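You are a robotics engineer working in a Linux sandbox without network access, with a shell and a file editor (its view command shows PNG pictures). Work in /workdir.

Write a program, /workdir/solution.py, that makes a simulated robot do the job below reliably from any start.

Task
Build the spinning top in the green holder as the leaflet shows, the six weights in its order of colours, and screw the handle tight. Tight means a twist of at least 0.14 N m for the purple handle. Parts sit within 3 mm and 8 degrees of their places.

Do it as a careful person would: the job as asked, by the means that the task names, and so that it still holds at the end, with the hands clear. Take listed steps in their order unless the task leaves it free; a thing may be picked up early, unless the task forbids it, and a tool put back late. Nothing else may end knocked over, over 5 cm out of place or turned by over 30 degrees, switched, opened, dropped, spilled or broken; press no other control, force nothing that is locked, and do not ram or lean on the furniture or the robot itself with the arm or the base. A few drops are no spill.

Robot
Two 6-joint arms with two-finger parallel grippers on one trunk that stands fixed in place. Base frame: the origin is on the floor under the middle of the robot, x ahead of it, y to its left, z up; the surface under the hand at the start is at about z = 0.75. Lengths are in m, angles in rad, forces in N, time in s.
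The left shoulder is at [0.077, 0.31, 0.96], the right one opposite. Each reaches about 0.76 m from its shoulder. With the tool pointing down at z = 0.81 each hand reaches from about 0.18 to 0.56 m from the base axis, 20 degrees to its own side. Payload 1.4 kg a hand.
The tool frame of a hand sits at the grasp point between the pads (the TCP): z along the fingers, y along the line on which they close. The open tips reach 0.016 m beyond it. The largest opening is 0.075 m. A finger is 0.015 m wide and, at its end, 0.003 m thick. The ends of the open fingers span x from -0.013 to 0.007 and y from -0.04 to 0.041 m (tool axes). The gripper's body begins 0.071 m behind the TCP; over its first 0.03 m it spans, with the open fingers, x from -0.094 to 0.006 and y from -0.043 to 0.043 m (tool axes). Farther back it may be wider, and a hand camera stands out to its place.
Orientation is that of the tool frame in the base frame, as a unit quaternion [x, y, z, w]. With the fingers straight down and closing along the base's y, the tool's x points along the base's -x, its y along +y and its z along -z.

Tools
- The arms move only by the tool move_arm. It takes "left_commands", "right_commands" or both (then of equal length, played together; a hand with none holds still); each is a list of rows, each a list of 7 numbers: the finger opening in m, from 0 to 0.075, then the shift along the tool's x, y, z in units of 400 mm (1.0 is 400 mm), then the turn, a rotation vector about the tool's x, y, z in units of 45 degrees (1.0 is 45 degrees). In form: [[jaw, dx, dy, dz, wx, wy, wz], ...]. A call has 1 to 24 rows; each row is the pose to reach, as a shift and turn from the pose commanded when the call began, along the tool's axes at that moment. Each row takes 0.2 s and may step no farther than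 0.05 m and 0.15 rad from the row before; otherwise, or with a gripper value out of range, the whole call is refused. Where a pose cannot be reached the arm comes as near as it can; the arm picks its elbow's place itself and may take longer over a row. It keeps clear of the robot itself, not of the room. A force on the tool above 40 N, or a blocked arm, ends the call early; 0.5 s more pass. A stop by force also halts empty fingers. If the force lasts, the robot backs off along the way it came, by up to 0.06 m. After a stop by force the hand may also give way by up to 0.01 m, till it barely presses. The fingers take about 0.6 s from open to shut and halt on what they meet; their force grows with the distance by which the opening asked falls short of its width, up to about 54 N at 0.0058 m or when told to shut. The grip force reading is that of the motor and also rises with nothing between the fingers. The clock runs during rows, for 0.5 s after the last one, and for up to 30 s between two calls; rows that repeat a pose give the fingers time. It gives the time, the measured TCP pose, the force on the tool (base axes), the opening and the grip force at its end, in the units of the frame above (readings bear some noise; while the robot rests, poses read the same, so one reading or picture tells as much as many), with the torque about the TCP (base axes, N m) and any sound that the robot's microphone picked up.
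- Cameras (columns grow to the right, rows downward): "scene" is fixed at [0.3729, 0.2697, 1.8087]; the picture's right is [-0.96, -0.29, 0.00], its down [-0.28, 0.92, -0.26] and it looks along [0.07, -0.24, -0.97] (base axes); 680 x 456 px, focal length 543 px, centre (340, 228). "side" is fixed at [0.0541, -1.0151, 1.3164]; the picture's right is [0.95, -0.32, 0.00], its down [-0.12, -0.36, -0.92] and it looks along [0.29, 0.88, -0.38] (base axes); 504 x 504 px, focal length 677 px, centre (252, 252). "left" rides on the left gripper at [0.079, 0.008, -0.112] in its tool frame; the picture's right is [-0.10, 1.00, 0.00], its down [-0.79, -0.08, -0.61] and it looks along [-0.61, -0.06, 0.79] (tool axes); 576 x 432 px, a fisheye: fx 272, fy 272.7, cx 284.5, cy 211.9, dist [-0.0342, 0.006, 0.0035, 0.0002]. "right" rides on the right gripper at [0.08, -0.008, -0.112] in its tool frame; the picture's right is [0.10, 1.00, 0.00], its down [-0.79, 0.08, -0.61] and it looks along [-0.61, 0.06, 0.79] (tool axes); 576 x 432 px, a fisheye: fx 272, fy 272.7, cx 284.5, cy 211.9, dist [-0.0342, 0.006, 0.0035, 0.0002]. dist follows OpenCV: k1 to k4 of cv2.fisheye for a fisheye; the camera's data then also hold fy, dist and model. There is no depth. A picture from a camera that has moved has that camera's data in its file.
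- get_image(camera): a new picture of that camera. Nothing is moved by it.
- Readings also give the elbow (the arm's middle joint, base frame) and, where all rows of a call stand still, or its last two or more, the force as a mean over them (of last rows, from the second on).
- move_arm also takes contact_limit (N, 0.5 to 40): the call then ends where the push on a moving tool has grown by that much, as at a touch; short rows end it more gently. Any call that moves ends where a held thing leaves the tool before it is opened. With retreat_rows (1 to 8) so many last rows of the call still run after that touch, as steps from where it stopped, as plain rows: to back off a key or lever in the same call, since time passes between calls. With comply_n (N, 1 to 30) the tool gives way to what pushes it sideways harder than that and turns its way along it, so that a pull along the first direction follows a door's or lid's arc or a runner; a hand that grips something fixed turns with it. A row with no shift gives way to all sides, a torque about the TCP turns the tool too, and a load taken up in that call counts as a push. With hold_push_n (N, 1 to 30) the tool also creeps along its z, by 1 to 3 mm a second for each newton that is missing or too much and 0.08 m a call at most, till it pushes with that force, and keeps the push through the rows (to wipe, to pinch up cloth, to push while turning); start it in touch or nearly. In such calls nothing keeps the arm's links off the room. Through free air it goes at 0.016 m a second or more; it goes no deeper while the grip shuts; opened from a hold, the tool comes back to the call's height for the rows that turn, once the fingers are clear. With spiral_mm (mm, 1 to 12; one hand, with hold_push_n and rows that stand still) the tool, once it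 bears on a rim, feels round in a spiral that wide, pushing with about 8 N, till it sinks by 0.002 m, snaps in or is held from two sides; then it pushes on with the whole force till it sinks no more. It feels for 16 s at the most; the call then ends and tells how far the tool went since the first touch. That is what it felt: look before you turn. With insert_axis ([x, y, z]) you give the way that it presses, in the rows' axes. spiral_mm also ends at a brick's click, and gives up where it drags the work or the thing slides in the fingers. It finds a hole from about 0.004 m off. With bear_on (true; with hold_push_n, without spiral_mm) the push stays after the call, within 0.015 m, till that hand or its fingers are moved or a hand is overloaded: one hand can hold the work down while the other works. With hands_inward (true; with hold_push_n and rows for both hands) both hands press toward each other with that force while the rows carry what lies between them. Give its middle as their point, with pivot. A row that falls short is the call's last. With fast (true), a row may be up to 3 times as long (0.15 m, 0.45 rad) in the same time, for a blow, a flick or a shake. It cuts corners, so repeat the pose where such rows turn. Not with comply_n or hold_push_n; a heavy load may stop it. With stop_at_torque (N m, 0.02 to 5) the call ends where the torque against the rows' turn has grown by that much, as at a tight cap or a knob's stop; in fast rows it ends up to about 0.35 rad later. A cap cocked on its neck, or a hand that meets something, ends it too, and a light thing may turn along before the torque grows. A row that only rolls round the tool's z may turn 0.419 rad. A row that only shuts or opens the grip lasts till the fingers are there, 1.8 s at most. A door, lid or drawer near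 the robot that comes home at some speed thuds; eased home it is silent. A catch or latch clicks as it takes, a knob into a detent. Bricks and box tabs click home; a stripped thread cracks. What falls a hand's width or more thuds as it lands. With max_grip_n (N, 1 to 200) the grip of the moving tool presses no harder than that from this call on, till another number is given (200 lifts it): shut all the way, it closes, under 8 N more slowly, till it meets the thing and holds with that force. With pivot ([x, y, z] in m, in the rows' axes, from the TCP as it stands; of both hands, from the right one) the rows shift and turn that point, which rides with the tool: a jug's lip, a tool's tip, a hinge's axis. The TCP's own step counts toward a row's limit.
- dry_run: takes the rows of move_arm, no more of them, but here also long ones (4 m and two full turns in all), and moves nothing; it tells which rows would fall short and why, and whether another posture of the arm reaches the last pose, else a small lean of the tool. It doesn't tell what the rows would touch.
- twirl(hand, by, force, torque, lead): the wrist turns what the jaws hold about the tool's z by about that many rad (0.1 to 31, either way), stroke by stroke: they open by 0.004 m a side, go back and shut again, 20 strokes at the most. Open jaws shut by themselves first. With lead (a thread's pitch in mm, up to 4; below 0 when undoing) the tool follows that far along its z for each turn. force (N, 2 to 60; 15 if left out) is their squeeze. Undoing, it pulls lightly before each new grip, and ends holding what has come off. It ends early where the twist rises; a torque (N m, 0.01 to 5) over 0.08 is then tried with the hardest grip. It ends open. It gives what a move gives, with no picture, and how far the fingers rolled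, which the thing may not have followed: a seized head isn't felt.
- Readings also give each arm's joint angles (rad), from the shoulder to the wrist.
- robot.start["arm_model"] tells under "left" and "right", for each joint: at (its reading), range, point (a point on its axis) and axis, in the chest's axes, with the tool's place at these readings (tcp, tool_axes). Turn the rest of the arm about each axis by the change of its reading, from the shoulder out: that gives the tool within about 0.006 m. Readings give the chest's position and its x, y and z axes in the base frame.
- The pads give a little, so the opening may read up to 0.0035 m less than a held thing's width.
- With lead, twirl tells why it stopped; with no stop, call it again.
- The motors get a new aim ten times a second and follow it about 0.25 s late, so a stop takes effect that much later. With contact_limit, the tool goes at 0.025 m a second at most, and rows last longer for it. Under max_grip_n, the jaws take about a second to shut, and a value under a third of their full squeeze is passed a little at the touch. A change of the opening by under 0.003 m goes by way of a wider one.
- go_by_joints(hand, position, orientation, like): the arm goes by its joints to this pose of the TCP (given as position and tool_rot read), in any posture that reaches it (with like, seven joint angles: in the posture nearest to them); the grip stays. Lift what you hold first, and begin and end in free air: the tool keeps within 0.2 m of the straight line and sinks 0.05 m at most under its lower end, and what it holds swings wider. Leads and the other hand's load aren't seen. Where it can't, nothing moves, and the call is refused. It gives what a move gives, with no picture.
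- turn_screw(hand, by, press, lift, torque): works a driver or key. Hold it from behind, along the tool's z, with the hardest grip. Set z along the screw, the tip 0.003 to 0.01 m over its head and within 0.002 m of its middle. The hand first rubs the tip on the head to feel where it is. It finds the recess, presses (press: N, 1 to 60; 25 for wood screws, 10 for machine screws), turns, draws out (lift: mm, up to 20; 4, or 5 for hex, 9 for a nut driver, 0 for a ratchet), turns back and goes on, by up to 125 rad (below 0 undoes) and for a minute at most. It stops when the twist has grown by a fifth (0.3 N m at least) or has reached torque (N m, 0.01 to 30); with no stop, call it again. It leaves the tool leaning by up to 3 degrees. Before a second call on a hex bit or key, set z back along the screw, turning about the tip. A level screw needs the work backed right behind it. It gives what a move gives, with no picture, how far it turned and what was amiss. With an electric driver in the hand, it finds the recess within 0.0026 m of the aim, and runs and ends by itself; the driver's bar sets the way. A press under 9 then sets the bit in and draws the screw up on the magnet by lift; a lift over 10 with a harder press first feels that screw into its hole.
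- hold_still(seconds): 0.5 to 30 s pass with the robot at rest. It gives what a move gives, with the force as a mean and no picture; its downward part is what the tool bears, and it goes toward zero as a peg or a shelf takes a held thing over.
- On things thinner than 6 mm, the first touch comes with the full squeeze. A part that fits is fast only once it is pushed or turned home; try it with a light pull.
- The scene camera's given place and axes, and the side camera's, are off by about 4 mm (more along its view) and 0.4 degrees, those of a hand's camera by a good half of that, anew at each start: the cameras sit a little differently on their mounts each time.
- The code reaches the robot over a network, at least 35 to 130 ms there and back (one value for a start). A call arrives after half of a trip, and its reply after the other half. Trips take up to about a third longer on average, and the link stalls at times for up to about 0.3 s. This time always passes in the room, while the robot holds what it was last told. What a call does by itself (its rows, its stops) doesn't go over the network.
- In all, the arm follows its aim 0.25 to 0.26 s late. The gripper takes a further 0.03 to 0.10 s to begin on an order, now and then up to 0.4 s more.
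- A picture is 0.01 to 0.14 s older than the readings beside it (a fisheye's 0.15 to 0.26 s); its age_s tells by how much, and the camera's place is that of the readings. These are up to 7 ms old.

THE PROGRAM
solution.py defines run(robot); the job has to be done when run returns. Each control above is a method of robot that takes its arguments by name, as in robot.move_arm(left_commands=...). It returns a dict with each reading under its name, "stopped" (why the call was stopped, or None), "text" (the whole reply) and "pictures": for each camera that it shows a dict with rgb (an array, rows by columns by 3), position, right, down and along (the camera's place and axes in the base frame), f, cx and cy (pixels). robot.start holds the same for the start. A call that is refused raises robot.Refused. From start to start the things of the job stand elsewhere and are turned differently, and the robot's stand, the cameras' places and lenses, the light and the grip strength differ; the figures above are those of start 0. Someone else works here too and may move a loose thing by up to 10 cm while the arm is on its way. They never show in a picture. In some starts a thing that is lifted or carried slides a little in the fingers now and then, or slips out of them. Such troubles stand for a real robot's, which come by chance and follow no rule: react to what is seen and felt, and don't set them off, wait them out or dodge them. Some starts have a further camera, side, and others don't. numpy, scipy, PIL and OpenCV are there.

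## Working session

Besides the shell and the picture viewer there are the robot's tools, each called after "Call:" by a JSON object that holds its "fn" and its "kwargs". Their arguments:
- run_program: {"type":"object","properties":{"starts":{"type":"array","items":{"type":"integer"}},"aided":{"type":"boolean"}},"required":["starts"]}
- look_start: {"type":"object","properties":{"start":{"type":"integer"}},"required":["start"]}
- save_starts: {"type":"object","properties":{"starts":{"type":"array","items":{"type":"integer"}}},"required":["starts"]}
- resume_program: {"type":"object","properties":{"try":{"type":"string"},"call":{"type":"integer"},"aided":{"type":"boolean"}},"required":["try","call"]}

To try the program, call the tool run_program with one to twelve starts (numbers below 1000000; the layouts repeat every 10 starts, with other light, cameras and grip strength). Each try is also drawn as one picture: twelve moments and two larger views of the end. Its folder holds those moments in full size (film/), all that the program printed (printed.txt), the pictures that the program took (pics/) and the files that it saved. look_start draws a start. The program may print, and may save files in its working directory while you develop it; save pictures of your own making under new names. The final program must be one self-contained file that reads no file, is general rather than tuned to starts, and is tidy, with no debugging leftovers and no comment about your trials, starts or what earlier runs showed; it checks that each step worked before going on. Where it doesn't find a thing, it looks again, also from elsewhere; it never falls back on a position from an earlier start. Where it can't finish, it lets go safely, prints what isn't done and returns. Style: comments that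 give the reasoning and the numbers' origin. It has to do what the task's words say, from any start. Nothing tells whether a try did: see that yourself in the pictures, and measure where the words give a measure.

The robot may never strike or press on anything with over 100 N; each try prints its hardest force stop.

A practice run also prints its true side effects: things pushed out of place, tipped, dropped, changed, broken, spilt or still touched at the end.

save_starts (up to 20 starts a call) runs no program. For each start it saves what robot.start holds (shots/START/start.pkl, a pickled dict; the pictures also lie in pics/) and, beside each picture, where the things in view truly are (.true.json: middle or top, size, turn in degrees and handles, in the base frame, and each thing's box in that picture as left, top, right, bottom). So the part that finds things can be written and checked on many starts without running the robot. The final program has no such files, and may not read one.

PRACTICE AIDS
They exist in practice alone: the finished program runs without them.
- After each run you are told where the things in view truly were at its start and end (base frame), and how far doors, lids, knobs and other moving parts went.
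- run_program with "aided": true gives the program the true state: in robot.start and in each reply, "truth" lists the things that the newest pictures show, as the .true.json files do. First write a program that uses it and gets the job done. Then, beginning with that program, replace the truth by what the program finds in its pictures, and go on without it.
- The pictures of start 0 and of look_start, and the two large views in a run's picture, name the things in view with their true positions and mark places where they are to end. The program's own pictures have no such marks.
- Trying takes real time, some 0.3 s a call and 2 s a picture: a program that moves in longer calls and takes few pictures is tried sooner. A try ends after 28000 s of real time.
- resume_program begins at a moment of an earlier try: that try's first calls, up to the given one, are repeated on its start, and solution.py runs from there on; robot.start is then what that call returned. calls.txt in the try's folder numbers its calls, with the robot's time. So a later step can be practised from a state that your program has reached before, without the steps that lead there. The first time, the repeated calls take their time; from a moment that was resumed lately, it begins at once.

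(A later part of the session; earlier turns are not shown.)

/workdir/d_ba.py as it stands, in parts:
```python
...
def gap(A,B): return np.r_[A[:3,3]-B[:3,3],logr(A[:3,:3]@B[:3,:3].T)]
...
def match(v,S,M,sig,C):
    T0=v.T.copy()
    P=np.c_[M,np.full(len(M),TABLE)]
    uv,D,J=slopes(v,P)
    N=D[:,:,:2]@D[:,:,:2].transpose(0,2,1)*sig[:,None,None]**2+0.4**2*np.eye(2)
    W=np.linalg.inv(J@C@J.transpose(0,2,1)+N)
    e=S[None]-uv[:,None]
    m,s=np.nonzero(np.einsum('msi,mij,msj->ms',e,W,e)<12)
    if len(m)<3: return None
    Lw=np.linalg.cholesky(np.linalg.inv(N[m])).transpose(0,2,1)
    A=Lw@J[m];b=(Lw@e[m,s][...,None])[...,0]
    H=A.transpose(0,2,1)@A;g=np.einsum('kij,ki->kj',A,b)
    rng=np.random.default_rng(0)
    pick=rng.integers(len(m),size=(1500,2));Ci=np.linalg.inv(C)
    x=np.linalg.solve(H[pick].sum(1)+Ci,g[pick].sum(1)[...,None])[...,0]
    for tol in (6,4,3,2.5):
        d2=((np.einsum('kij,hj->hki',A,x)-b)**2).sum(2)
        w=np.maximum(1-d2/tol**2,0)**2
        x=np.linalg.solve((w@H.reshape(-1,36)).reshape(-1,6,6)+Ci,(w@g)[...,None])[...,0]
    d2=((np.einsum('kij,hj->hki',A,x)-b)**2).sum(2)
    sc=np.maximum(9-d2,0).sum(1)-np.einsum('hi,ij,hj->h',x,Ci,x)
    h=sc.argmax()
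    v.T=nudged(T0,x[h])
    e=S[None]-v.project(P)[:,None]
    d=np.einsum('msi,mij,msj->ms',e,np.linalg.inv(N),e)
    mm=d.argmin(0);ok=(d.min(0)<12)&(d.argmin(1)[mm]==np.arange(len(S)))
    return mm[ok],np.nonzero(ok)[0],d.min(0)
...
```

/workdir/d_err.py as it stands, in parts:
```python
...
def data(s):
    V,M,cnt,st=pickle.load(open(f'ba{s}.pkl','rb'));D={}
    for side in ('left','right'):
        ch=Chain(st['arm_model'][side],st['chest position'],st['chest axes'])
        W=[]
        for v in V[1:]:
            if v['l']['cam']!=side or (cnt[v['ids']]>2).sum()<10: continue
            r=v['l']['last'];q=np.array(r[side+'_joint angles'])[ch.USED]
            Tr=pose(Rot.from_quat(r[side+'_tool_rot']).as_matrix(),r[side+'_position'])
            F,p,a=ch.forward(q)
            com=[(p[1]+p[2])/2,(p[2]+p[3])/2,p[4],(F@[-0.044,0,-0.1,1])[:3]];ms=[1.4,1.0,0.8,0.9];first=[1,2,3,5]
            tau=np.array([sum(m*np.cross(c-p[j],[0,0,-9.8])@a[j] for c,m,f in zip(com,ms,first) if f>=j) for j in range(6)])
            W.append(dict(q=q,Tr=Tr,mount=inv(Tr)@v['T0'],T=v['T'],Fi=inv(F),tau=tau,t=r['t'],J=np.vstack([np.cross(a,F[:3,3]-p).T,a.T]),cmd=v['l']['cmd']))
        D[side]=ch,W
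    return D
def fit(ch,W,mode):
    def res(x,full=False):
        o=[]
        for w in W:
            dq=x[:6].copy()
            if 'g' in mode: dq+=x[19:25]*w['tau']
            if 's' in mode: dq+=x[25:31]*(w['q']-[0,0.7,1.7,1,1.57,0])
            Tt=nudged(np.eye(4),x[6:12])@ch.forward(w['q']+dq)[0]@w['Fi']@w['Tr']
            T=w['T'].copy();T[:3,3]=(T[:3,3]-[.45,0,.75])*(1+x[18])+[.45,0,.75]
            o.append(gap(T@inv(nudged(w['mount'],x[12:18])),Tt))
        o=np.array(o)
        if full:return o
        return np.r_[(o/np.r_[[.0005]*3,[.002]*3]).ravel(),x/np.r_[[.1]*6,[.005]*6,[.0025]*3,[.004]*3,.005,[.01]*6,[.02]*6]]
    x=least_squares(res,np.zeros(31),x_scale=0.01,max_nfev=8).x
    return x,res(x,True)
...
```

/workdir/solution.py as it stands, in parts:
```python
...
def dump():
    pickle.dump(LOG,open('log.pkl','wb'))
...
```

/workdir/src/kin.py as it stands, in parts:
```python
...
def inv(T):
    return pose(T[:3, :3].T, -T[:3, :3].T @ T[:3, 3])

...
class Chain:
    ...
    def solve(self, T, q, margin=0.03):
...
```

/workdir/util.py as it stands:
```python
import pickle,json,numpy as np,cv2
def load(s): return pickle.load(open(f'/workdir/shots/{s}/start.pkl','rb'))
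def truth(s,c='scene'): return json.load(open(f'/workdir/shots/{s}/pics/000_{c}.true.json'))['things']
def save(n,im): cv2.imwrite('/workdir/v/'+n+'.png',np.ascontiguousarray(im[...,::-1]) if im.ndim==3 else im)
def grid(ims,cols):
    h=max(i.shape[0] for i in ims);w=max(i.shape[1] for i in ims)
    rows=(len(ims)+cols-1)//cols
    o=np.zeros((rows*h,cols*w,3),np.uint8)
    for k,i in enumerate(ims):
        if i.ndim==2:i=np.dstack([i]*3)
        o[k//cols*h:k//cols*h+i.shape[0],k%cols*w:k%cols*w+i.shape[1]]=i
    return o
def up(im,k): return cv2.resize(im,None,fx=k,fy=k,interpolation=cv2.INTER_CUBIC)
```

```bash
cd /workdir && python3 -c "
from d_err import *
for s,side in ((7,'right'),(3,'left')):
  ch,W=data(s)[side]
  x,o=fit(ch,W,'')
  for w,r in list(zip(W,o))[:22]:
    e=gap(w['T']@inv(w['mount']),w['Tr'])
    print(w['q'],'e',e[:3]*1000,'tool',np.degrees(w['Tr'][:3,:3].T@e[3:]),'dq',np.degrees(np.linalg.solve(w['J'],e)),'res',r[:3]*1000)
"
```

```text
[ 0.31  0.53  1.59  1.14  1.58 -0.03] e [ 0.24  0.07 -0.2 ] tool [ 0.37  4.1  -0.18] dq [ 0.22  3.94 -4.82  4.97  0.45  0.06] res [-1.43  0.06  0.3 ]
[ 0.55  0.2   1.93  0.54  1.25 -0.55] e [  1.01  -5.45 -12.34] tool [-1.79  4.3   1.12] dq [-0.47  3.99 -3.51  4.5   0.51 -0.83] res [-1.99 -1.14 -0.84]
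[ 0.81  0.78  1.18  1.21  1.57 -0.33] e [ 4.27 -8.86 -5.18] tool [-0.74  4.76 -0.3 ] dq [-0.84  4.7  -6.07  6.1   0.84 -1.12] res [-0.37 -0.68 -1.72]
[ 0.74  0.66  1.38  0.82  1.49 -0.28] e [  2.21  -9.61 -11.07] tool [-0.64  5.03 -0.14] dq [-0.75  4.28 -5.07  5.87  0.6  -1.28] res [-1.28 -1.33 -2.18]
[0.37 0.62 1.34 1.29 2.01 1.82] e [-1.38 -3.47 -3.85] tool [ 3.6  -1.3  -2.07] dq [-0.23  3.88 -5.05  5.28  0.4  -0.51] res [ 0.6  -1.03  0.63]
[ 0.78  0.62  1.33  1.1   1.53 -0.42] e [ 4.51 -9.97 -5.93] tool [-1.32  4.77  0.36] dq [-1.1   4.43 -5.42  5.93  0.64 -0.93] res [ 0.68 -2.06 -0.45]
[0.14 0.24 1.8  1.16 1.43 1.16] e [-0.26  1.27 -4.04] tool [3.99 1.3  0.39] dq [ 0.44  3.9  -3.5   3.75  0.38  0.24] res [-0.59  0.44 -0.41]
[ 0.29  0.93  0.54  1.32  1.51 -0.19] e [-15.68  -6.18 -25.9 ] tool [-0.88  7.96  0.55] dq [ 0.05  6.67 -7.79  9.12  0.69  0.08] res [ -8.8   -3.16 -14.7 ]
[0.58 0.61 1.23 1.19 1.57 0.  ] e [13.95  3.05  9.88] tool [ 0.68  1.   -0.38] dq [-0.38  4.47 -9.35  5.87  0.64 -0.76] res [13.4   9.3  15.35]
[0.52 0.74 0.99 1.31 1.59 0.28] e [-0.38 -4.82 -5.6 ] tool [ 1.98  4.29 -0.44] dq [-0.21  5.28 -7.39  6.79  0.7  -0.54] res [0.57 1.32 0.06]
[0.4  0.4  1.85 0.93 1.4  1.33] e [ 0.3  -3.93 -5.72] tool [4.38 0.37 0.39] dq [-0.31  3.91 -4.05  4.61  0.68 -0.69] res [-3.23 -1.01 -0.41]
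[ 0.29  0.78  1.18  0.75  1.41 -0.35] e [ -2.48  -0.55 -10.75] tool [-1.11  4.54  0.32] dq [ 0.25  4.64 -6.82  6.85  0.64 -0.24] res [0.75 1.76 0.62]
[0.54 0.43 1.69 0.92 1.7  0.88] e [ 0.54 -7.47 -6.75] tool [ 4.03  2.62 -0.87] dq [-0.75  4.04 -4.26  4.94  0.46 -0.99] res [-1.7  -2.58 -0.89]
[0.56 0.61 1.28 0.87 1.72 0.34] e [  1.28  -7.3  -10.92] tool [ 2.25  4.37 -1.1 ] dq [-0.58  4.57 -5.83  6.1   0.46 -0.94] res [ 1.41 -0.77 -0.28]
[0.21 0.56 1.38 1.28 1.52 0.6 ] e [ 0.09 -0.24 -1.98] tool [2.71 3.14 0.12] dq [ 0.15  4.21 -5.25  5.16  0.43  0.05] res [ 0.82 -0.03  0.4 ]
[0.46 0.55 1.5  0.88 1.61 0.17] e [-0.62 -4.65 -7.07] tool [ 1.44  4.61 -0.49] dq [-0.26  4.3  -5.22  5.71  0.56 -0.56] res [-0.96 -0.71 -0.39]
[ 0.49  0.78  1.04  1.25  1.52 -0.56] e [ 1.66 -3.82 -2.  ] tool [-1.54  3.76  0.03] dq [-0.26  5.04 -7.95  6.93  0.66 -0.42] res [3.15 1.06 3.23]
[0.3  0.54 1.42 1.19 1.57 0.73] e [-1.1  -1.08 -4.12] tool [ 3.32  2.89 -0.3 ] dq [ 0.15  4.19 -4.96  5.14  0.54 -0.16] res [-0.53  0.76 -0.27]
[0.74 0.85 0.85 1.39 1.58 0.12] e [ 2.36 -8.28 -5.16] tool [ 1.29  4.34 -0.04] dq [-0.65  5.34 -7.83  6.95  0.76 -0.67] res [0.28 1.17 0.27]
[ 0.46  0.37  1.6   1.26  1.75 -1.1 ] e [-0.08 -2.21 -3.44] tool [-3.61  2.31 -0.84] dq [-0.12  3.77 -3.57  4.12  0.43 -0.18] res [-1.11 -1.65 -1.21]
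[ 0.66  0.53  1.42  0.93  1.47 -0.35] e [ 0.86 -7.47 -9.68] tool [-0.89  4.81  0.04] dq [-0.5   4.1  -4.56  5.36  0.69 -0.94] res [-1.12 -0.41 -1.17]
[0.22 0.7  1.26 1.17 1.66 1.35] e [-2.22 -1.17 -5.09] tool [ 4.47  0.77 -0.67] dq [ 0.    4.52 -6.35  6.37  0.21 -0.29] res [0.97 0.08 1.11]
[0.39 0.17 1.72 1.11 1.63 0.42] e [-4.01  0.46  0.67] tool [ 1.1  -2.71  2.27] dq [ 0.54 -3.4   3.79 -3.29  0.17 -1.9 ] res [-0.08 -0.16  0.25]
[0.92 0.91 0.71 1.21 1.91 0.79] e [-5.55 -3.74  1.09] tool [ 1.41 -2.07  1.57] dq [ 1.06 -4.47  8.47 -6.24  0.79 -1.36] res [ 0.6   0.32 -0.25]
[0.82 0.47 1.5  0.65 1.79 0.35] e [-5.56 -3.63  3.48] tool [ 0.46 -2.52  1.9 ] dq [ 1.29 -2.31  3.49 -3.52  1.09 -1.33] res [ 0.32 -0.86 -0.32]
[ 0.68  0.39  1.42  1.08  1.5  -0.27] e [-6.03 -4.37  0.31] tool [-1.29 -2.69  2.6 ] dq [ 1.54 -3.53  5.09 -4.6   0.89 -0.91] res [-2.01 -1.08 -0.73]
[ 0.66 -0.06  1.99  0.76  1.77  0.39] e [-5.43 -1.03  3.98] tool [ 0.87 -2.66  1.81] dq [ 1.28 -3.12  2.79 -2.28  0.79 -1.22] res [0.18 0.98 0.02]
[ 0.51  0.35  1.82  0.96  1.57 -0.4 ] e [-3.75 -1.61 -0.93] tool [-1.2  -2.69  2.31] dq [ 0.83 -3.23  4.23 -3.95  0.08 -1.46] res [ 0.02 -0.59  0.25]
[ 0.76  0.96  0.61  1.21  1.52 -0.14] e [-2.93 -3.26  2.71] tool [-0.85 -2.64  2.42] dq [ 0.85 -6.73 12.54 -8.59  0.78 -1.48] res [1.03 0.08 1.04]
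[0.56 0.82 0.78 1.15 1.78 0.46] e [-4.81 -0.93  2.7 ] tool [ 1.01 -2.41  1.95] dq [ 0.65 -5.59  9.94 -6.89  0.42 -1.89] res [-0.67 -0.58 -0.18]
[0.5  0.83 1.04 1.3  1.55 0.53] e [-3.66 -0.02 -2.35] tool [ 1.23 -2.63  2.36] dq [ 0.51 -4.31  7.64 -6.23  0.25 -1.8 ] res [ 0.33 -0.24 -0.14]
[0.87 0.9  0.88 1.16 1.85 0.94] e [-6.07 -3.41  0.29] tool [ 1.93 -1.82  1.75] dq [ 1.03 -3.98  7.43 -5.89  0.54 -1.46] res [-0.24  0.09 -0.05]
[0.75 0.59 1.34 1.08 1.6  0.19] e [-4.92 -3.72 -1.38] tool [ 0.1  -2.85  2.31] dq [ 1.23 -3.06  5.04 -4.78  0.61 -1.18] res [-0.36 -0.62 -0.73]
[ 0.32  0.77  0.91  1.34  1.52 -0.46] e [-2.67  2.55  0.2 ] tool [-1.36 -2.61  2.3 ] dq [ 0.01 -5.74  9.8  -7.01  0.07 -2.13] res [-0.21  1.    0.01]
[0.58 0.32 1.52 0.91 1.71 0.32] e [-4.73 -1.4   3.27] tool [ 0.58 -2.65  2.04] dq [ 0.94 -3.12  3.98 -3.47  0.63 -1.54] res [-0.25 -0.34  0.23]
[ 0.75  0.43  1.66  1.    1.4  -1.28] e [-3.86 -4.01  0.8 ] tool [-2.49 -0.59  2.65] dq [ 0.98 -2.79  3.89 -3.85  0.19 -1.22] res [0.93 0.86 0.68]
[0.23 0.41 1.51 1.02 1.61 0.21] e [-3.5   2.58  1.35] tool [ 0.61 -2.81  2.31] dq [ 0.01 -3.61  4.86 -4.13  0.01 -2.41] res [-0.03 -0.52  0.34]
[ 0.55  0.5   1.28  1.11  1.03 -1.12] e [-1.93 -1.64  2.97] tool [-2.14 -0.72  3.57] dq [ 0.53 -3.39  4.8  -4.34  0.41 -1.61] res [1.38 0.7  0.82]
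[0.23 0.29 1.84 0.77 1.68 0.41] e [-4.12  2.82  2.13] tool [ 1.14 -2.66  2.11] dq [-0.02 -3.43  4.25 -3.73 -0.   -2.44] res [-0.06 -0.28  0.35]
[0.61 0.65 1.1  0.93 1.76 0.37] e [-4.65 -0.35  3.4 ] tool [ 0.73 -2.45  1.86] dq [ 0.64 -3.79  6.14 -4.84  0.48 -1.76] res [-0.2   0.49  0.01]
[0.3  0.1  1.95 0.9  1.63 0.32] e [-4.28  2.1   1.05] tool [ 0.83 -3.    2.16] dq [ 0.27 -3.75  3.96 -3.31  0.2  -2.09] res [-0.34  0.33 -0.07]
[0.   0.54 1.46 1.15 1.58 0.01] e [-3.52  6.41 -1.13] tool [ 0.02 -2.87  2.17] dq [-0.67 -3.58  5.29 -4.58 -0.01 -2.86] res [0.3  0.65 0.15]
[0.   0.54 1.46 1.14 1.57 0.  ] e [-3.38  5.85 -1.18] tool [ 0.11 -2.83  2.26] dq [-0.63 -3.5   5.19 -4.52 -0.12 -2.9 ] res [0.44 0.04 0.1 ]
[0.   0.54 1.46 1.15 1.57 0.  ] e [-3.61  5.91 -1.21] tool [ 0.07 -2.89  2.26] dq [-0.62 -3.62  5.37 -4.64 -0.08 -2.88] res [0.22 0.12 0.07]
```

```bash
cd /workdir && sed -i 's/x\/np.r_\[\[.1\]\*6,\[.005\]\*6,\[.0025\]\*3/x\/np.r_[[.1]*6,[.05]*3,[.005]*3,[.025]*3/; s/max_nfev=8)/max_nfev=25,loss="soft_l1",f_scale=2)/' d_err.py && python3 -c "
from d_err import *
for s in (0,3,7,9):
    for side,(ch,W) in data(s).items():
        x,o=fit(ch,W,'g')
        n=len(W);W=[w for w,r in zip(W,o) if np.abs(r[:3]).max()<0.004];x,o=fit(ch,W,'g')
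        print(s,side,n,len(W),'res mm',o.std(0)[:3]*1000,'deg',np.degrees(o.std(0)[3:]),'dq',np.degrees(np.std([np.linalg.solve(w['J'],r) for w,r in zip(W,o)],0)))
        print('    off',np.degrees(x[:6]),'base',x[6:9]*1000,np.degrees(x[9:12]),'mnt',x[12:15]*1000,np.degrees(x[15:18]),'sag',np.degrees(x[20:24]),'sc %.4f'%x[18])
"
```

```text
0 left 32 32 res mm [0.44 0.65 0.31] deg [0.07 0.07 0.13] dq [0.1  0.14 0.24 0.18 0.09 0.11]
    off [ 0.44  0.45 -0.39  0.48  2.17 -1.92] base [17.21 -2.56 -3.07] [-0.09 -1.04 -0.  ] mnt [-1.38  1.01 -1.68] [-0.01 -0.24  0.01] sag [0.03 0.08 0.2  0.38] sc 0.0094
0 right 26 24 res mm [0.44 0.62 0.34] deg [0.07 0.08 0.14] dq [0.11 0.12 0.15 0.1  0.08 0.11]
    off [ 0.73 -0.32  0.36  2.83  1.87  0.67] base [23.51  4.03 -5.57] [ 0.05 -0.63  0.01] mnt [ 3.4  -0.89 -2.24] [-0.15  0.04  0.  ] sag [0.03 0.04 0.59 0.87] sc 0.0106
3 left 28 28 res mm [0.69 0.68 0.47] deg [0.06 0.12 0.09] dq [0.14 0.19 0.36 0.26 0.12 0.11]
    off [-0.33  0.15 -0.29 -2.94  0.05 -2.59] base [-8.7   0.93  0.82] [-0.04 -0.41  0.  ] mnt [-0.33 -0.44  1.04] [ 0.16 -0.17  0.01] sag [0.02 0.08 0.16 0.55] sc -0.0021
3 right 22 19 res mm [0.42 0.71 0.44] deg [0.15 0.09 0.16] dq [0.13 0.14 0.28 0.3  0.13 0.19]
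    off [-0.63 -0.02  0.59  3.29 -2.47 -4.99] base [25.89  3.79 -8.17] [-0.11 -0.81  0.  ] mnt [ 0.28 -0.32  0.48] [-0.04 -0.06 -0.01] sag [ 0.04 -0.11  0.59  0.72] sc -0.0006
7 left 28 28 res mm [0.35 0.61 0.35] deg [0.05 0.07 0.12] dq [0.09 0.1  0.21 0.16 0.06 0.09]
    off [ 0.37  0.22  0.06 -1.43  0.37  2.57] base [11.5   7.01 -1.91] [ 0.03 -0.95 -0.  ] mnt [-3.37 -0.66  0.89] [ 0.18 -0.33 -0.  ] sag [0.02 0.1  0.11 0.76] sc -0.0009
7 right 27 25 res mm [0.66 0.44 0.71] deg [0.07 0.12 0.14] dq [0.1  0.16 0.28 0.19 0.05 0.1 ]
    off [-0.08  0.66  0.08  4.2  -0.17 -0.29] base [32.26 -0.76 -7.75] [-0.31 -0.98  0.  ] mnt [-0.83  0.29  1.53] [ 0.09 -0.05  0.  ] sag [0.   0.   0.62 0.7 ] sc 0.0027
9 left 28 27 res mm [0.57 0.61 0.34] deg [0.06 0.08 0.11] dq [0.1  0.15 0.29 0.19 0.07 0.08]
    off [ 0.31  0.92 -0.97  4.    1.31 -2.12] base [30.   -5.59 -5.16] [-0.02 -1.1  -0.01] mnt [ 1.6   0.14 -3.11] [-0.15 -0.16  0.  ] sag [0.02 0.09 0.32 0.59] sc -0.0013
9 right 26 26 res mm [0.4  0.56 0.34] deg [0.07 0.09 0.1 ] dq [0.09 0.2  0.41 0.27 0.06 0.08]
    off [ 0.25  0.76  0.4   0.47  0.38 -1.39] base [17.27 -2.19 -3.18] [ 0.04 -1.02  0.  ] mnt [ 1.25  0.8  -0.59] [-0.19 -0.09 -0.01] sag [ 0.02 -0.07  0.49  1.12] sc -0.0027
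```

```bash
cd /workdir
cat > src/p10_geometry.py <<'E'
import cv2
import numpy as np
from scipy.spatial.transform import Rotation

MM = 1e-3
DEG = np.pi / 180
TABLE = 0.75  # The table top defines the level z = 0.75 of the frame that the program works in.
UP = np.array([0.0, 0.0, 1.0])


# ---------------------------------------------------------------- geometry

def rotv(vector):
    return cv2.Rodrigues(np.asarray(vector, float))[0]


def logr(R):
    return Rotation.from_matrix(R).as_rotvec()


def unit(v):
    return v / (np.linalg.norm(v, axis=-1, keepdims=True) + 1e-12)


def wrap(angle, period=2 * np.pi):
    return (angle + period / 2) % period - period / 2


def heading(angle):
    return np.stack([np.cos(angle), np.sin(angle), 0 * angle], -1)


def pose(R=None, p=None):
    T = np.eye(4)
    if R is not None:
        T[:3, :3] = R
    if p is not None:
        T[:3, 3] = p
    return T


def inv(T):
    return pose(T[:3, :3].T, -T[:3, :3].T @ T[:3, 3])


def apply(T, points):
    return np.asarray(points, float) @ T[:3, :3].T + T[:3, 3]


def shifted(T, shift):
    return pose(T[:3, :3], T[:3, 3] + shift)


def nudged(T, x):
    """T shifted by x[:3] and turned about its own origin by x[3:], both in the outer axes."""
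    return pose(rotv(x[3:]) @ T[:3, :3], T[:3, 3] + x[:3])


def gap(A, B):
    """The nudge that takes B to A."""
    return np.r_[A[:3, 3] - B[:3, 3], logr(A[:3, :3] @ B[:3, :3].T)]


def upright(position, yaw=0.0):
    return pose(rotv(yaw * UP), position)


def yaw_of(T):
    return np.arctan2(T[1, 0] - T[0, 1], T[0, 0] + T[1, 1])


def tilt_of(T):
    return np.arccos(np.clip(T[2, 2], -1, 1))


def tool_axes(yaw, lean=0.0):
    """Fingers down and closing level, then swung out by `lean` toward the heading `yaw`."""
    return rotv(yaw * UP) @ rotv([0, -lean, 0]) @ np.diag([-1.0, 1.0, -1.0])


class Chain:
    """An arm's kinematics as read, and a model of how the true arm differs from the readings.

    The 22 numbers of `flaw` are: six joint offsets, the give of the four loaded joints under
    gravity, a nudge of the arm's foot and a nudge of the camera on its mount.
    """

    USED = [0, 1, 3, 4, 5, 6]  # The third of the seven listed joints has no range.
    SPREAD = np.r_[np.array([0.7, 0.7, 0.7, 4, 3, 4]) * DEG,  # "2 to 6 degrees", mostly in the wrist
                   np.array([0.05, 0.1, 0.4, 0.7]) * DEG,     # per N m
                   [25 * MM] * 3, [0.3 * DEG, 1.0 * DEG, 0.2 * DEG],
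                   [2.5 * MM] * 3, [0.25 * DEG] * 3]          # "a good half" of 4 mm and 0.4 degrees

    def __init__(self, model, chest_position, chest_axes):
        chest = np.array(chest_axes, float).T
        self.at = np.array(model["at"])[self.USED]
        self.range = np.array(model["range"])[self.USED]
        self.point = np.array(model["point"])[self.USED] @ chest.T + chest_position
        self.axis = unit(np.array(model["axis"])[self.USED] @ chest.T)
        axes = Rotation.from_matrix(chest @ np.array(model["tool_axes"]).T).as_matrix()
        self.tool = pose(axes, chest @ model["tcp"] + chest_position)
        self.flaw = np.zeros(22)
        # Whatever the single flaws are, together they leave the TCP only some millimetres off.
        slope = self.true_pose(self.at, self.tool)[1][:3]
        self.prior = np.diag(self.SPREAD ** -2.0) + slope.T @ slope / (10 * MM) ** 2

    def forward(self, q):
        """The tool's pose, and a point on each joint's axis and its direction."""
        R, t = np.eye(3), np.zeros(3)
        points, axes = np.empty((6, 3)), np.empty((6, 3))
        for i in range(6):
            points[i], axes[i] = R @ self.point[i] + t, R @ self.axis[i]
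            R = R @ rotv(self.axis[i] * (q[i] - self.at[i]))
            t = points[i] - R @ self.point[i]
        return pose(R, t) @ self.tool, points, axes

    @staticmethod
    def jacobian(place, points, axes):
        arm = place - points
        a, b = [1, 2, 0], [2, 0, 1]
        return np.vstack([(axes[:, a] * arm[:, b] - axes[:, b] * arm[:, a]).T, axes.T])

    @staticmethod
    def gravity(T, points, axes):
        """Gravity's torque on joints 2 to 5. The masses (kg) are guesses: the fitted give scales them."""
        middles = np.array([(points[1] + points[2]) / 2, (points[2] + points[3]) / 2, points[4],
                            apply(T, [-0.044, 0, -0.1])])
        weights = 9.8 * np.triu(np.tile([1.4, 1.0, 0.8, 0.9], (4, 1)))
        lever = weights @ middles - weights.sum(1)[:, None] * points[1:5]
        return lever[:, 0] * axes[1:5, 1] - lever[:, 1] * axes[1:5, 0]

    def true_pose(self, q, read=None, mount=None):
        """Where the tool (or, with its mount, the camera) truly is, and the slope of that by the flaws."""
        T, points, axes = self.forward(q)
        load = self.gravity(T, points, axes)
        bent, points, axes = self.forward(q + self.flaw[:6] + np.r_[0, self.flaw[6:10] * load, 0])
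        if read is not None:  # The pose is read more finely than the joint angles.
            bent = bent @ inv(T) @ read
        R = rotv(self.flaw[13:16])
        foot = pose(R, self.point[0] - R @ self.point[0] + self.flaw[10:13])
        true = foot @ bent
        slope = np.zeros((6, 22))
        if mount is not None:
            slope[:3, 16:19] = slope[3:, 19:22] = true[:3, :3]
            true = true @ nudged(mount, self.flaw[16:])
        slope[:, :6] = self.jacobian(true[:3, 3], apply(foot, points), axes @ R.T)
        slope[:, 6:10] = slope[:, 1:5] * load
        slope[:3, 10:13] = np.eye(3)
        slope[:, 13:16] = self.jacobian(true[:3, 3], self.point[:1], np.eye(3))
        return true, slope

    def solve(self, goal, q):
        """Joint readings at which the tool truly has the pose `goal`, or None if there are none."""
        R = rotv(self.flaw[13:16])
        goal = inv(pose(R, self.point[0] - R @ self.point[0] + self.flaw[10:13])) @ goal
        # Both the read and the true angle must stay in range; near 2.9 rad the elbow is straight.
        low = self.range[:, 0] + np.maximum(self.flaw[:6], 0) + 0.03
        high = self.range[:, 1] + np.minimum(self.flaw[:6], 0) - 0.03
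        high[2] = 2.72
        q = np.clip(q + self.flaw[:6], low, high)
        for _ in range(40):
            T, points, axes = self.forward(q)
            miss = np.r_[goal[:3, 3] - T[:3, 3], 0.2 * cv2.Rodrigues(goal[:3, :3] @ T[:3, :3].T)[0].ravel()]
            if miss @ miss < (0.05 * MM) ** 2:
                return q - self.flaw[:6] - np.r_[0, self.flaw[6:10] * self.gravity(T, points, axes), 0]
            J = self.jacobian(T[:3, 3], points, axes)
            J[3:] *= 0.2
            step = np.linalg.solve(J.T @ J + (1e-6 + 0.05 * miss @ miss) * np.eye(6), J.T @ miss)
            before, q = q, np.clip(q + step * min(1, 0.5 / np.abs(step).max()), low, high)
            if np.abs(q - before).max() < 2e-5:
                break
        return None


E
cat > src/p20_camera.py <<'E'
# ---------------------------------------------------------------- cameras and their true poses

def sample(image, uv):
    """Bilinear values of a float32 image at pixel positions of any shape."""
    flat = np.asarray(uv, np.float32).reshape(-1, 2)
    grid = np.vstack([flat, np.zeros((256 - len(flat) % 256, 2), np.float32)]).reshape(-1, 256, 2)
    out = cv2.remap(image, grid, None, cv2.INTER_LINEAR, borderMode=cv2.BORDER_REPLICATE)
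    return out.reshape((-1,) + image.shape[2:])[:len(flat)].reshape(np.shape(uv)[:-1] + image.shape[2:])


class Camera:
    """A picture with its lens. T is the camera's pose: x right, y down, z along its view."""

    def __init__(self, picture):
        self.rgb = np.asarray(picture["rgb"])
        self.h, self.w = self.rgb.shape[:2]
        axes = np.array([picture["right"], picture["down"], picture["along"]], float).T
        self.T = pose(Rotation.from_matrix(axes).as_matrix(), picture["position"])
        self.f = np.array([picture["f"], picture.get("fy", picture["f"])], float)
        self.c = np.array([picture["cx"], picture["cy"]], float) + CENTRE_SHIFT
        self.fisheye = picture.get("model") == "fisheye"
        self.k = np.array(picture["dist"], float) if self.fisheye else None

    def bend(self, angle):
        s = angle * angle
        return 1 + s * (self.k[0] + s * (self.k[1] + s * (self.k[2] + s * self.k[3])))

    def project(self, points):
        X = (np.asarray(points, float) - self.T[:3, 3]) @ self.T[:3, :3]
        if not self.fisheye:
            return X[..., :2] / np.maximum(X[..., 2:], MM) * self.f + self.c
        r = np.hypot(X[..., :1], X[..., 1:2]) + 1e-12
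        angle = np.arctan2(r, X[..., 2:])
        return X[..., :2] / r * angle * self.bend(angle) * self.f + self.c

    def rays(self, uv):
        m = (np.asarray(uv, float) - self.c) / self.f
        if not self.fisheye:
            return unit(np.concatenate([m, np.ones_like(m[..., :1])], -1)) @ self.T[:3, :3].T
        angle = bent = np.linalg.norm(m, axis=-1, keepdims=True)
        for _ in range(6):
            angle = bent / self.bend(angle)
        return np.concatenate([unit(m) * np.sin(angle), np.cos(angle)], -1) @ self.T[:3, :3].T

    def on_level(self, uv, z):
        d = self.rays(uv)
        return self.T[:3, 3] + d * ((z - self.T[2, 3]) / np.minimum(d[..., 2:], -1e-3))

    def slopes(self, points):
        """The points' pixels and the slopes (n, 2, 3) of these by the points' positions."""
        uv = self.project(points[:, None] + 1e-5 * np.eye(4, 3))
        return uv[:, 3], ((uv[:, :3] - uv[:, 3:]) / 1e-5).transpose(0, 2, 1)

    def covers(self, uv, margin=3):
        inside = (uv >= margin).all(-1) & (uv <= [self.w - 1 - margin, self.h - 1 - margin]).all(-1)
        if self.fisheye:  # Its picture circle is about as wide as the picture.
            inside &= np.linalg.norm(uv - self.c, axis=-1) < self.w / 2 - 6 - margin
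        return inside

    def specks(self):
        """Pixels of small dark spots on even, light ground: the stains of the table top."""
        rgb = cv2.GaussianBlur(self.rgb.astype(np.float32), (0, 0), 1.0)
        grey = np.log(rgb.mean(2) + 4)
        spot = cv2.GaussianBlur(grey, (0, 0), 2.6) - cv2.GaussianBlur(grey, (0, 0), 0.6)
        grain = cv2.medianBlur(np.clip(np.abs(spot) * 4000, 0, 255).astype(np.uint8), 25) / 4000 * 1.48
        v, u = np.nonzero((spot == cv2.dilate(spot, np.ones((7, 7)))) & (spot > np.maximum(4.5 * grain, 0.012)))
        keep = self.covers(np.c_[u, v], 8)
        u, v = u[keep], v[keep]
        around = np.c_[u, v][:, None] + (7 if self.fisheye else 5) * heading(np.arange(20) * np.pi / 10)[:, :2]
        ring, colour = sample(grey, around), sample(rgb, around)
        ground = (ring + np.roll(ring, 10, 1)) / 2  # Opposite pairs cancel the slope of a soft shadow.
        keep = ((np.ptp(ground, axis=1) < 0.6 * (ground.mean(1) - grey[v, u]) + 0.01) & (np.ptp(ring, axis=1) < 0.3)
                & ((np.ptp(colour, axis=2) / (colour.max(2) + 1)).max(1) < 0.45)
                & (colour.mean((1, 2)) > 0.33 * np.percentile(rgb[::8, ::8].mean(2), 90)))
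        u, v = u[keep], v[keep]
        return np.c_[u + summit(spot[v, u - 1], spot[v, u], spot[v, u + 1]),
                     v + summit(spot[v - 1, u], spot[v, u], spot[v + 1, u])]


CENTRE_SHIFT = 0.0


def summit(before, at, after):
    """Where the parabola through three samples peaks, counted from the middle one."""
    return (before - after) / (2 * np.minimum(before + after - 2 * at, -1e-9))


class Shot:
    """One picture in the survey: which specks it shows, and where the readings say it was taken."""

    PLAY = 0.1 * DEG  # What a joint is off from pose to pose beyond the modelled flaws.

    def __init__(self, camera, chain=None, q=None, read=None, loaded=False):
        self.camera, self.chain, self.q, self.read = camera, chain, q, read
        self.given = camera.T.copy()
        self.play = self.PLAY * (8 if loaded else 1)  # A hand that touches something bends unread.
        self.ids, self.uv = np.zeros(0, int), np.zeros((0, 2))

    def expected(self):
        """The camera's expected pose, its slope by the arm's flaws, and the covariance left over."""
        if self.chain is None:  # A fixed camera: about 4 mm, more along its view, and 0.4 degrees.
            spread = np.diag(np.r_[[4 * MM] * 3, [0.4 * DEG] * 3] ** 2)
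            spread[:3, :3] += np.outer(self.given[:3, 2], self.given[:3, 2]) * (10 * MM) ** 2
            return self.given, np.zeros((6, 0)), spread
        T, slope = self.chain.true_pose(self.q, self.read, inv(self.read) @ self.given)
        joints = slope[:, :6] * self.play * np.array([1.1, 0.6, 0.6, 0.8, 0.8, 1.1])
        return T, slope, joints @ joints.T + np.diag(np.r_[[0.15 * MM] * 3, [0.02 * DEG] * 3] ** 2)


class Survey:
    """Finds the cameras' true poses and the arms' flaws from the specks on the table.

    The readings are some degrees off, far more than the parts' play allows. So the specks' places,
    all pictures' poses and both arms' flaws are fitted together (a bundle adjustment).
    """

    def __init__(self, chains):
        self.chains, self.shots = chains, []
        self.places, self.sightings = np.zeros((0, 3)), np.zeros(0, int)
        self.head = 22 * len(chains)
        self.adjust()

    def columns(self, shot, ids):
        flaws = [] if shot.chain is None else 22 * self.chains.index(shot.chain) + np.arange(22)
        return np.r_[flaws, (self.head + 2 * ids[:, None] + np.arange(2)).ravel()].astype(int)

    def add(self, shot):
        """Sets the true pose of the shot's camera; returns how many known specks it shows."""
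        camera = shot.camera
        camera.T = shot.expected()[0]
        uv = camera.specks()
        if camera.fisheye:  # Farther off it mostly sees things that are not the table.
            uv = uv[np.linalg.norm(camera.on_level(uv, TABLE) - camera.T[:3, 3], axis=1) < 0.55]
        ids, new = self.recognise(shot, uv)
        known = int((ids >= 0).sum())
        if known < 4 and len(self.places) > 8:
            camera.T = shot.expected()[0]
            return 0
        new &= camera.fisheye
        ids[new] = len(self.places) + np.arange(new.sum())
        self.places = np.vstack([self.places, camera.on_level(uv[new], TABLE)])
        self.sightings = np.r_[self.sightings, np.zeros(new.sum(), int)]
        shot.ids, shot.uv = ids[ids >= 0], uv[ids >= 0]
        self.sightings[shot.ids] += 1
        self.shots.append(shot)
        self.forget()
        for _ in range(6):
            if self.adjust() < 1 * MM:
                break
        return known

    def forget(self):
        """A speck that twelve more pictures have not shown again was grain, or not on the table."""
        if len(self.shots) > 12:
            keep = np.ones(len(self.places), bool)
            old = self.shots[-13].ids
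            keep[old] = self.sightings[old] > 1
            number = np.cumsum(keep) - 1
            for shot in self.shots:
                shot.ids, shot.uv = number[shot.ids[keep[shot.ids]]], shot.uv[keep[shot.ids]]
            self.places, self.sightings = self.places[keep], self.sightings[keep]

    def recognise(self, shot, uv):
        """For each spot, the number of the speck that it is (or -1), and whether it is a new one.

        All specks look alike, so pairs of guesses are tried and the shift of the whole pattern
        that most other spots agree with wins.
        """
        camera = shot.camera
        ids, new = np.full(len(uv), -1), np.ones(len(uv), bool)
        shown = np.nonzero(camera.covers(camera.project(self.places), -20))[0]
        if len(shown) < 4 or len(uv) < 4:
            return ids, new
        _, slope, spread = shot.expected()
        at, by_place, by_pose = self.pixel_slopes(camera, shown)
        columns = self.columns(shot, shown)
        by_state = np.hstack([by_pose @ slope, by_place])
        state = self.covariance[np.ix_(columns, columns)]
        doubt = by_state @ state @ by_state.T + by_pose @ spread @ by_pose.T
        # The eight largest modes move the pattern as a whole; the rest is each speck's own doubt.
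        values, vectors = np.linalg.eigh(doubt)
        modes = (vectors[:, -8:] * np.sqrt(np.maximum(values[-8:], 0))).reshape(-1, 2, 8)
        each = np.arange(len(shown))
        whole = doubt.reshape(len(shown), 2, -1, 2)[each, :, each] + 0.35 ** 2 * np.eye(2)
        own = np.linalg.inv(whole - modes @ modes.transpose(0, 2, 1))
        miss = uv[None] - at[:, None]
        speck, spot = np.nonzero(np.einsum("msi,mij,msj->ms", miss, np.linalg.inv(whole), miss) < 25)
        if len(speck) < 4:
            return ids, new
        white = np.linalg.cholesky(own[speck]).transpose(0, 2, 1)
        A, b = white @ modes[speck], (white @ miss[speck, spot][..., None])[..., 0]
        H, g = (A.transpose(0, 2, 1) @ A).reshape(-1, 64), np.einsum("kij,ki->kj", A, b)
        tries = int(np.clip(len(speck) ** 2 / 8, 100, 4000))
        weights = np.zeros((tries, len(speck)))
        weights[np.arange(tries)[:, None], np.random.default_rng(0).integers(len(speck), size=(tries, 2))] = 1
        for tolerance in (10, 6, 4, 3, 3, 3):
            x = np.linalg.solve((weights @ H).reshape(-1, 8, 8) + np.eye(8), (weights @ g)[..., None])[..., 0]
            error = (((x @ A.reshape(-1, 8).T).reshape(tries, -1, 2) - b) ** 2).sum(2)
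            weights = np.maximum(1 - error / tolerance ** 2, 0) ** 2
        best = (np.maximum(9 - error, 0).sum(1) - 0.5 * (x ** 2).sum(1)).argmax()
        miss -= (modes @ x[best])[:, None]
        error = np.einsum("msi,mij,msj->ms", miss, own, miss)
        nearest = error.argmin(0)
        same = (error.min(0) < 12) & (error.argmin(1)[nearest] == np.arange(len(uv)))
        ids[same] = shown[nearest[same]]
        return ids, error.min(0) > 50

    def pixel_slopes(self, camera, ids):
        """Pixels of specks, and their slopes by the specks' places and by a nudge of the camera."""
        at, D = camera.slopes(self.places[ids])
        by_pose = np.concatenate([-D, np.cross(D, (self.places[ids] - camera.T[:3, 3])[:, None])], -1)
        by_place = np.zeros((len(ids), 2, len(ids), 2))
        by_place[np.arange(len(ids)), :, np.arange(len(ids))] = D[:, :, :2]
        return at, by_place.reshape(2 * len(ids), 2 * len(ids)), by_pose.reshape(-1, 6)

    def adjust(self):
        """One Gauss-Newton step, with each picture's pose eliminated; returns the largest shift."""
        size = self.head + 2 * len(self.places)
        H, g, later = np.eye(size), np.zeros(size), []
        for i, chain in enumerate(self.chains):
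            part = slice(22 * i, 22 * i + 22)
            H[part, part], g[part] = chain.prior, -chain.prior @ chain.flaw
        for shot in self.shots:
            T, slope, spread = shot.expected()
            at, by_place, by_pose = self.pixel_slopes(shot.camera, shot.ids)
            miss = (shot.uv - at).ravel()
            # A spot is good to 0.2 px. It counts less the worse it fits once the pose has followed.
            rest = miss - by_pose @ np.linalg.solve(by_pose.T @ by_pose + np.eye(6), by_pose.T @ miss)
            rest = (rest.reshape(-1, 2) ** 2).sum(1)
            weight = np.repeat(1 / 0.2 / np.sqrt(1 + (rest / 0.6 ** 2) ** 2), 2)
            white = np.linalg.cholesky(np.linalg.inv(spread)).T
            A = np.block([[by_pose * weight[:, None], np.zeros((len(miss), slope.shape[1])), by_place * weight[:, None]],
                          [white, -white @ slope, np.zeros((6, by_place.shape[1]))]])
            Hs, gs = A.T @ A, A.T @ np.r_[miss * weight, white @ gap(T, shot.camera.T)]
            follow = np.linalg.solve(Hs[:6, :6], np.c_[Hs[:6, 6:], gs[:6]])
            columns = self.columns(shot, shot.ids)
            H[np.ix_(columns, columns)] += Hs[6:, 6:] - Hs[6:, :6] @ follow[:, :-1]
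            g[columns] += gs[6:] - Hs[6:, :6] @ follow[:, -1]
            later.append((shot.camera, columns, follow))
        self.covariance = np.linalg.inv(H)
        x = self.covariance @ g
        for i, chain in enumerate(self.chains):
            chain.flaw += x[22 * i:22 * i + 22]
        self.places[:, :2] += x[self.head:].reshape(-1, 2)
        largest = 0.0
        for camera, columns, follow in later:
            step = follow[:, -1] - follow[:, :-1] @ x[columns]
            camera.T = nudged(camera.T, step)
            largest = max(largest, np.linalg.norm(step[:3]) + 0.3 * np.linalg.norm(step[3:]))
        return largest


E
cat > dev.py <<'E'
import os
os.environ.setdefault('OPENBLAS_NUM_THREADS','1')
from util import *
import glob,time,sys
for _f in sorted(glob.glob('/workdir/src/p*.py')): exec(compile(open(_f).read(),_f,'exec'))
np.set_printoptions(precision=4,suppress=True,linewidth=200)
def log(n,s='*'): return pickle.load(open(sorted(glob.glob(f'/workdir/runs/{n:03d}_start{s}/log.pkl'))[0],'rb'))
def circ(c,r,z,n=40,yaw=0):
    a=np.linspace(0,2*np.pi,n+1)+yaw;return np.c_[c[0]+r*np.cos(a),c[1]+r*np.sin(a),np.full(n+1,z)]
def poly(im,uv,k,col=(255,0,255)): cv2.polylines(im,[np.round(((uv+.5)*k-.5)*16).astype(np.int32)],False,col,1,cv2.LINE_AA,4)
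def rect(v,x0,x1,y0,y1,res,z=0.75):
    X,Y=np.meshgrid(np.arange(x1,x0,-res),np.arange(y1,y0,-res),indexing='ij')
    uv=v.project(np.dstack([X,Y,X*0+z])).astype(np.float32)
    return cv2.remap(v.rgb,uv[...,0],uv[...,1],cv2.INTER_CUBIC)
def rd(r,side): return np.array(r[side+'_joint angles'])[Chain.USED],pose(Rotation.from_quat(r[side+'_tool_rot']).as_matrix(),r[side+'_position'])
E
cat > d_slam.py <<'E'
from dev import *
import dev
def process(L,verbose=True):
    st=L[0]['r'];ch={s:Chain(st['arm_model'][s],st['chest position'],st['chest axes']) for s in('left','right')}
    S=Survey(list(ch.values()));out=[];P=[l for l in L if l['kind']=='pic' and l['cam'] in ch];n=[];err=[]
    t0=time.time()
    for i,l in enumerate(P):
        c=Camera(l['r']['pictures'][l['cam']]);sh=Shot(c,ch[l['cam']],*rd(l['last'],l['cam']))
        n.append(S.add(sh));out.append((l,sh));err.append(np.linalg.norm(gap(c.T,sh.expected()[0])[:3])*1000)
        if i==8:
            l=[l for l in L if l['kind']=='pic' and l['cam']=='scene'][0]
            sh=Shot(Camera(l['r']['pictures']['scene']));n.append(('scene',S.add(sh)));out.append((l,sh))
    res=np.concatenate([np.linalg.norm(s.uv-s.camera.project(S.places[s.ids]),axis=1)[S.sightings[s.ids]>3] for s in S.shots])
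    if verbose:
        print(n,len(S.places),'t',time.time()-t0,'res',np.median(res),np.mean(np.minimum(res,.5)**2)**.5);print(np.round(err,1))
        for c in ch.values():print(np.round(np.r_[c.flaw[:10]/DEG,c.flaw[10:13]*1e3,c.flaw[13:16]/DEG,c.flaw[16:19]*1e3,c.flaw[19:]/DEG],2))
    return S,out
if __name__=='__main__':
    for s in (0,3,7,9):
        L=log(4,s)
        if s==0: L=L+log(3,0)[1:]
        S,out=process(L)
        pickle.dump([dict(pic=l['r']['pictures'][l['cam']],cam=l['cam'],tag=l['tag'],T=sh.camera.T,width=l['last'][l['side']+'_width'],tool=None if sh.chain is None else sh.camera.T@inv(nudged(inv(sh.read)@sh.given,sh.chain.flaw[16:]))) for l,sh in out]+[L[0]['r']],open(f'ba{s}.pkl','wb'))
E
rm d_ba.py d_err.py; python3 d_slam.py
```

```text
[0, 0, 4, 10, 11, 9, 7, 11, 11, ('scene', 34), 10, 13, 18, 18, 21, 12, 18, 21, 17, 9, 18, 10, 18, 13, 17, 28, 26, 25, 27, 12, 9, 16, 17, 4, 21, 22, 0, 0, 23, 20, 10, 24, 22, 29, 20, 0, 22, 32, 24, 12, 17, 15, 17, 24, 35, 38, 35, 12, 13, 7, 20, 23, 13, 11, 9, 8, 4, 9, 14, 10] 139 t 4.19290566444397 res 0.12348511156103338 0.17913615735070793
[0.  0.  0.  0.3 1.5 0.1 0.2 0.2 0.4 0.4 0.1 1.3 0.8 0.3 0.2 0.2 0.9 0.4 1.3 0.4 1.2 0.6 0.2 0.5 0.6 0.7 0.2 0.2 0.  0.5 0.3 0.3 0.4 1.2 0.1 0.  0.  0.4 0.7 0.3 0.2 0.9 0.7 0.6 0.  0.3 0.9 0.6 0.5
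 0.3 0.2 0.6 0.3 0.3 0.3 0.6 0.1 1.  0.3 0.7 0.5 0.4 0.5 0.4 0.5 0.8 1.3 0.2 0.3]
[ 0.55  0.36 -0.01  0.46  2.15 -1.92  0.04  0.03  0.24  0.85  3.73  3.06 -2.51 -0.16 -1.11 -0.05 -1.36  0.98 -1.33 -0.07 -0.28 -0.01]
[ 0.59  0.    0.16  2.79  1.92  0.69  0.02  0.07  0.58  1.1  15.11  6.97 -4.    0.12 -0.73  0.05  3.35 -0.81 -1.48 -0.2   0.03  0.01]
[0, 0, 0, 6, 5, 19, 10, 11, 12, ('scene', 14), 17, 16, 10, 14, 22, 16, 18, 17, 11, 13, 19, 12, 22, 15, 28, 27, 26, 26, 29, 8, 10, 16, 14, 6, 19, 12, 0, 0, 18, 11, 14, 13, 21, 9, 15, 0, 16, 10, 22, 8, 14, 9, 12, 9, 14, 16, 14] 110 t 2.9892687797546387 res 0.1255440048312309 0.18189342088134178
[0.  0.  0.  0.1 0.7 0.2 0.2 0.4 0.1 0.3 0.3 0.9 0.8 0.2 0.5 0.4 1.  0.2 1.  0.4 0.8 0.3 0.3 0.1 0.4 0.1 0.1 0.2 0.  0.2 0.1 0.2 0.2 0.7 0.4 0.  0.  0.6 0.5 0.5 0.6 0.8 0.6 0.6 0.  0.7 0.6 0.6 0.3
 0.7 0.9 0.5 0.2 0.2 0.2 0.1]
[ -0.39  -0.04   0.05  -3.02   0.01  -2.56   0.03   0.05   0.12   0.59 -14.37  -5.42   0.53  -0.02  -0.42   0.03  -0.74  -0.12   0.57   0.16  -0.11   0.02]
[-0.52 -0.36  0.    3.53 -2.51 -5.06  0.04  0.02  0.49  0.84 15.33 -1.41 -9.15 -0.09 -0.82 -0.04 -0.66 -0.09  0.21 -0.04 -0.04 -0.02]
[0, 8, 7, 20, 14, 22, 6, 14, 23, ('scene', 49), 23, 17, 18, 24, 31, 13, 35, 35, 25, 18, 34, 15, 33, 22, 37, 38, 35, 35, 37, 12, 16, 17, 19, 6, 20, 17, 0, 0, 24, 21, 12, 23, 23, 28, 20, 0, 23, 30, 22, 12, 22, 15, 22, 23, 34, 34, 36] 162 t 3.5844528675079346 res 0.11583631064089908 0.17670161471374768
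[0.  0.3 0.4 0.5 0.7 0.3 0.2 0.1 0.3 0.4 0.3 1.  0.9 0.3 0.2 0.4 1.4 0.4 0.7 0.3 0.9 0.2 0.2 0.3 0.4 0.6 0.5 0.7 0.  0.1 0.2 0.3 0.2 1.2 0.3 0.  0.  0.5 0.7 0.4 0.6 0.7 0.5 0.3 0.  1.9 0.7 0.5 0.3
 0.1 0.4 0.1 0.1 0.2 0.2 0.4]
[ 0.17  0.07  0.39 -1.53  0.31  2.62  0.03  0.08  0.09  0.92 -2.4   1.31 -0.44  0.03 -1.02 -0.01 -3.57 -0.54  0.88  0.14 -0.33 -0.01]
[ 0.16  0.57 -0.02  4.4  -0.17 -0.28 -0.    0.02  0.58  0.86 20.84 -0.72 -6.69 -0.31 -1.02  0.01 -1.08  0.36  1.69  0.06 -0.05 -0.  ]
[0, 7, 9, 17, 14, 26, 13, 17, 22, ('scene', 15), 23, 29, 0, 21, 32, 14, 15, 23, 23, 20, 30, 11, 25, 20, 28, 25, 25, 24, 24, 5, 10, 22, 24, 7, 23, 12, 11, 21, 23, 21, 13, 16, 21, 15, 21, 19, 19, 19, 26, 9, 24, 12, 16, 7, 11, 12, 15] 134 t 3.3288381099700928 res 0.13494764289925937 0.19554533876744748
[0.  0.1 0.7 0.4 1.3 0.5 0.1 0.4 0.5 0.5 0.5 0.  0.4 0.5 0.4 0.1 1.1 0.3 0.8 0.3 1.1 0.4 0.4 0.6 0.6 0.5 0.4 0.4 0.  0.3 0.3 0.1 0.3 0.5 0.3 1.  0.5 0.8 0.7 0.6 0.7 0.2 0.6 0.2 0.3 0.5 0.3 0.9 0.9
 0.4 0.3 0.6 0.3 0.3 0.3 0.2]
[ 0.36  0.8  -0.46  3.88  1.27 -2.07  0.03  0.04  0.35  0.8  12.69 -5.29 -4.08 -0.03 -1.19 -0.03  1.37  0.13 -2.81 -0.14 -0.17  0.01]
[ 0.24  0.62  0.05  0.55  0.45 -1.36  0.02  0.    0.45  1.06  0.77 -3.46 -1.88  0.03 -0.96  0.02  1.2   0.65 -0.3  -0.23 -0.08 -0.03]
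```

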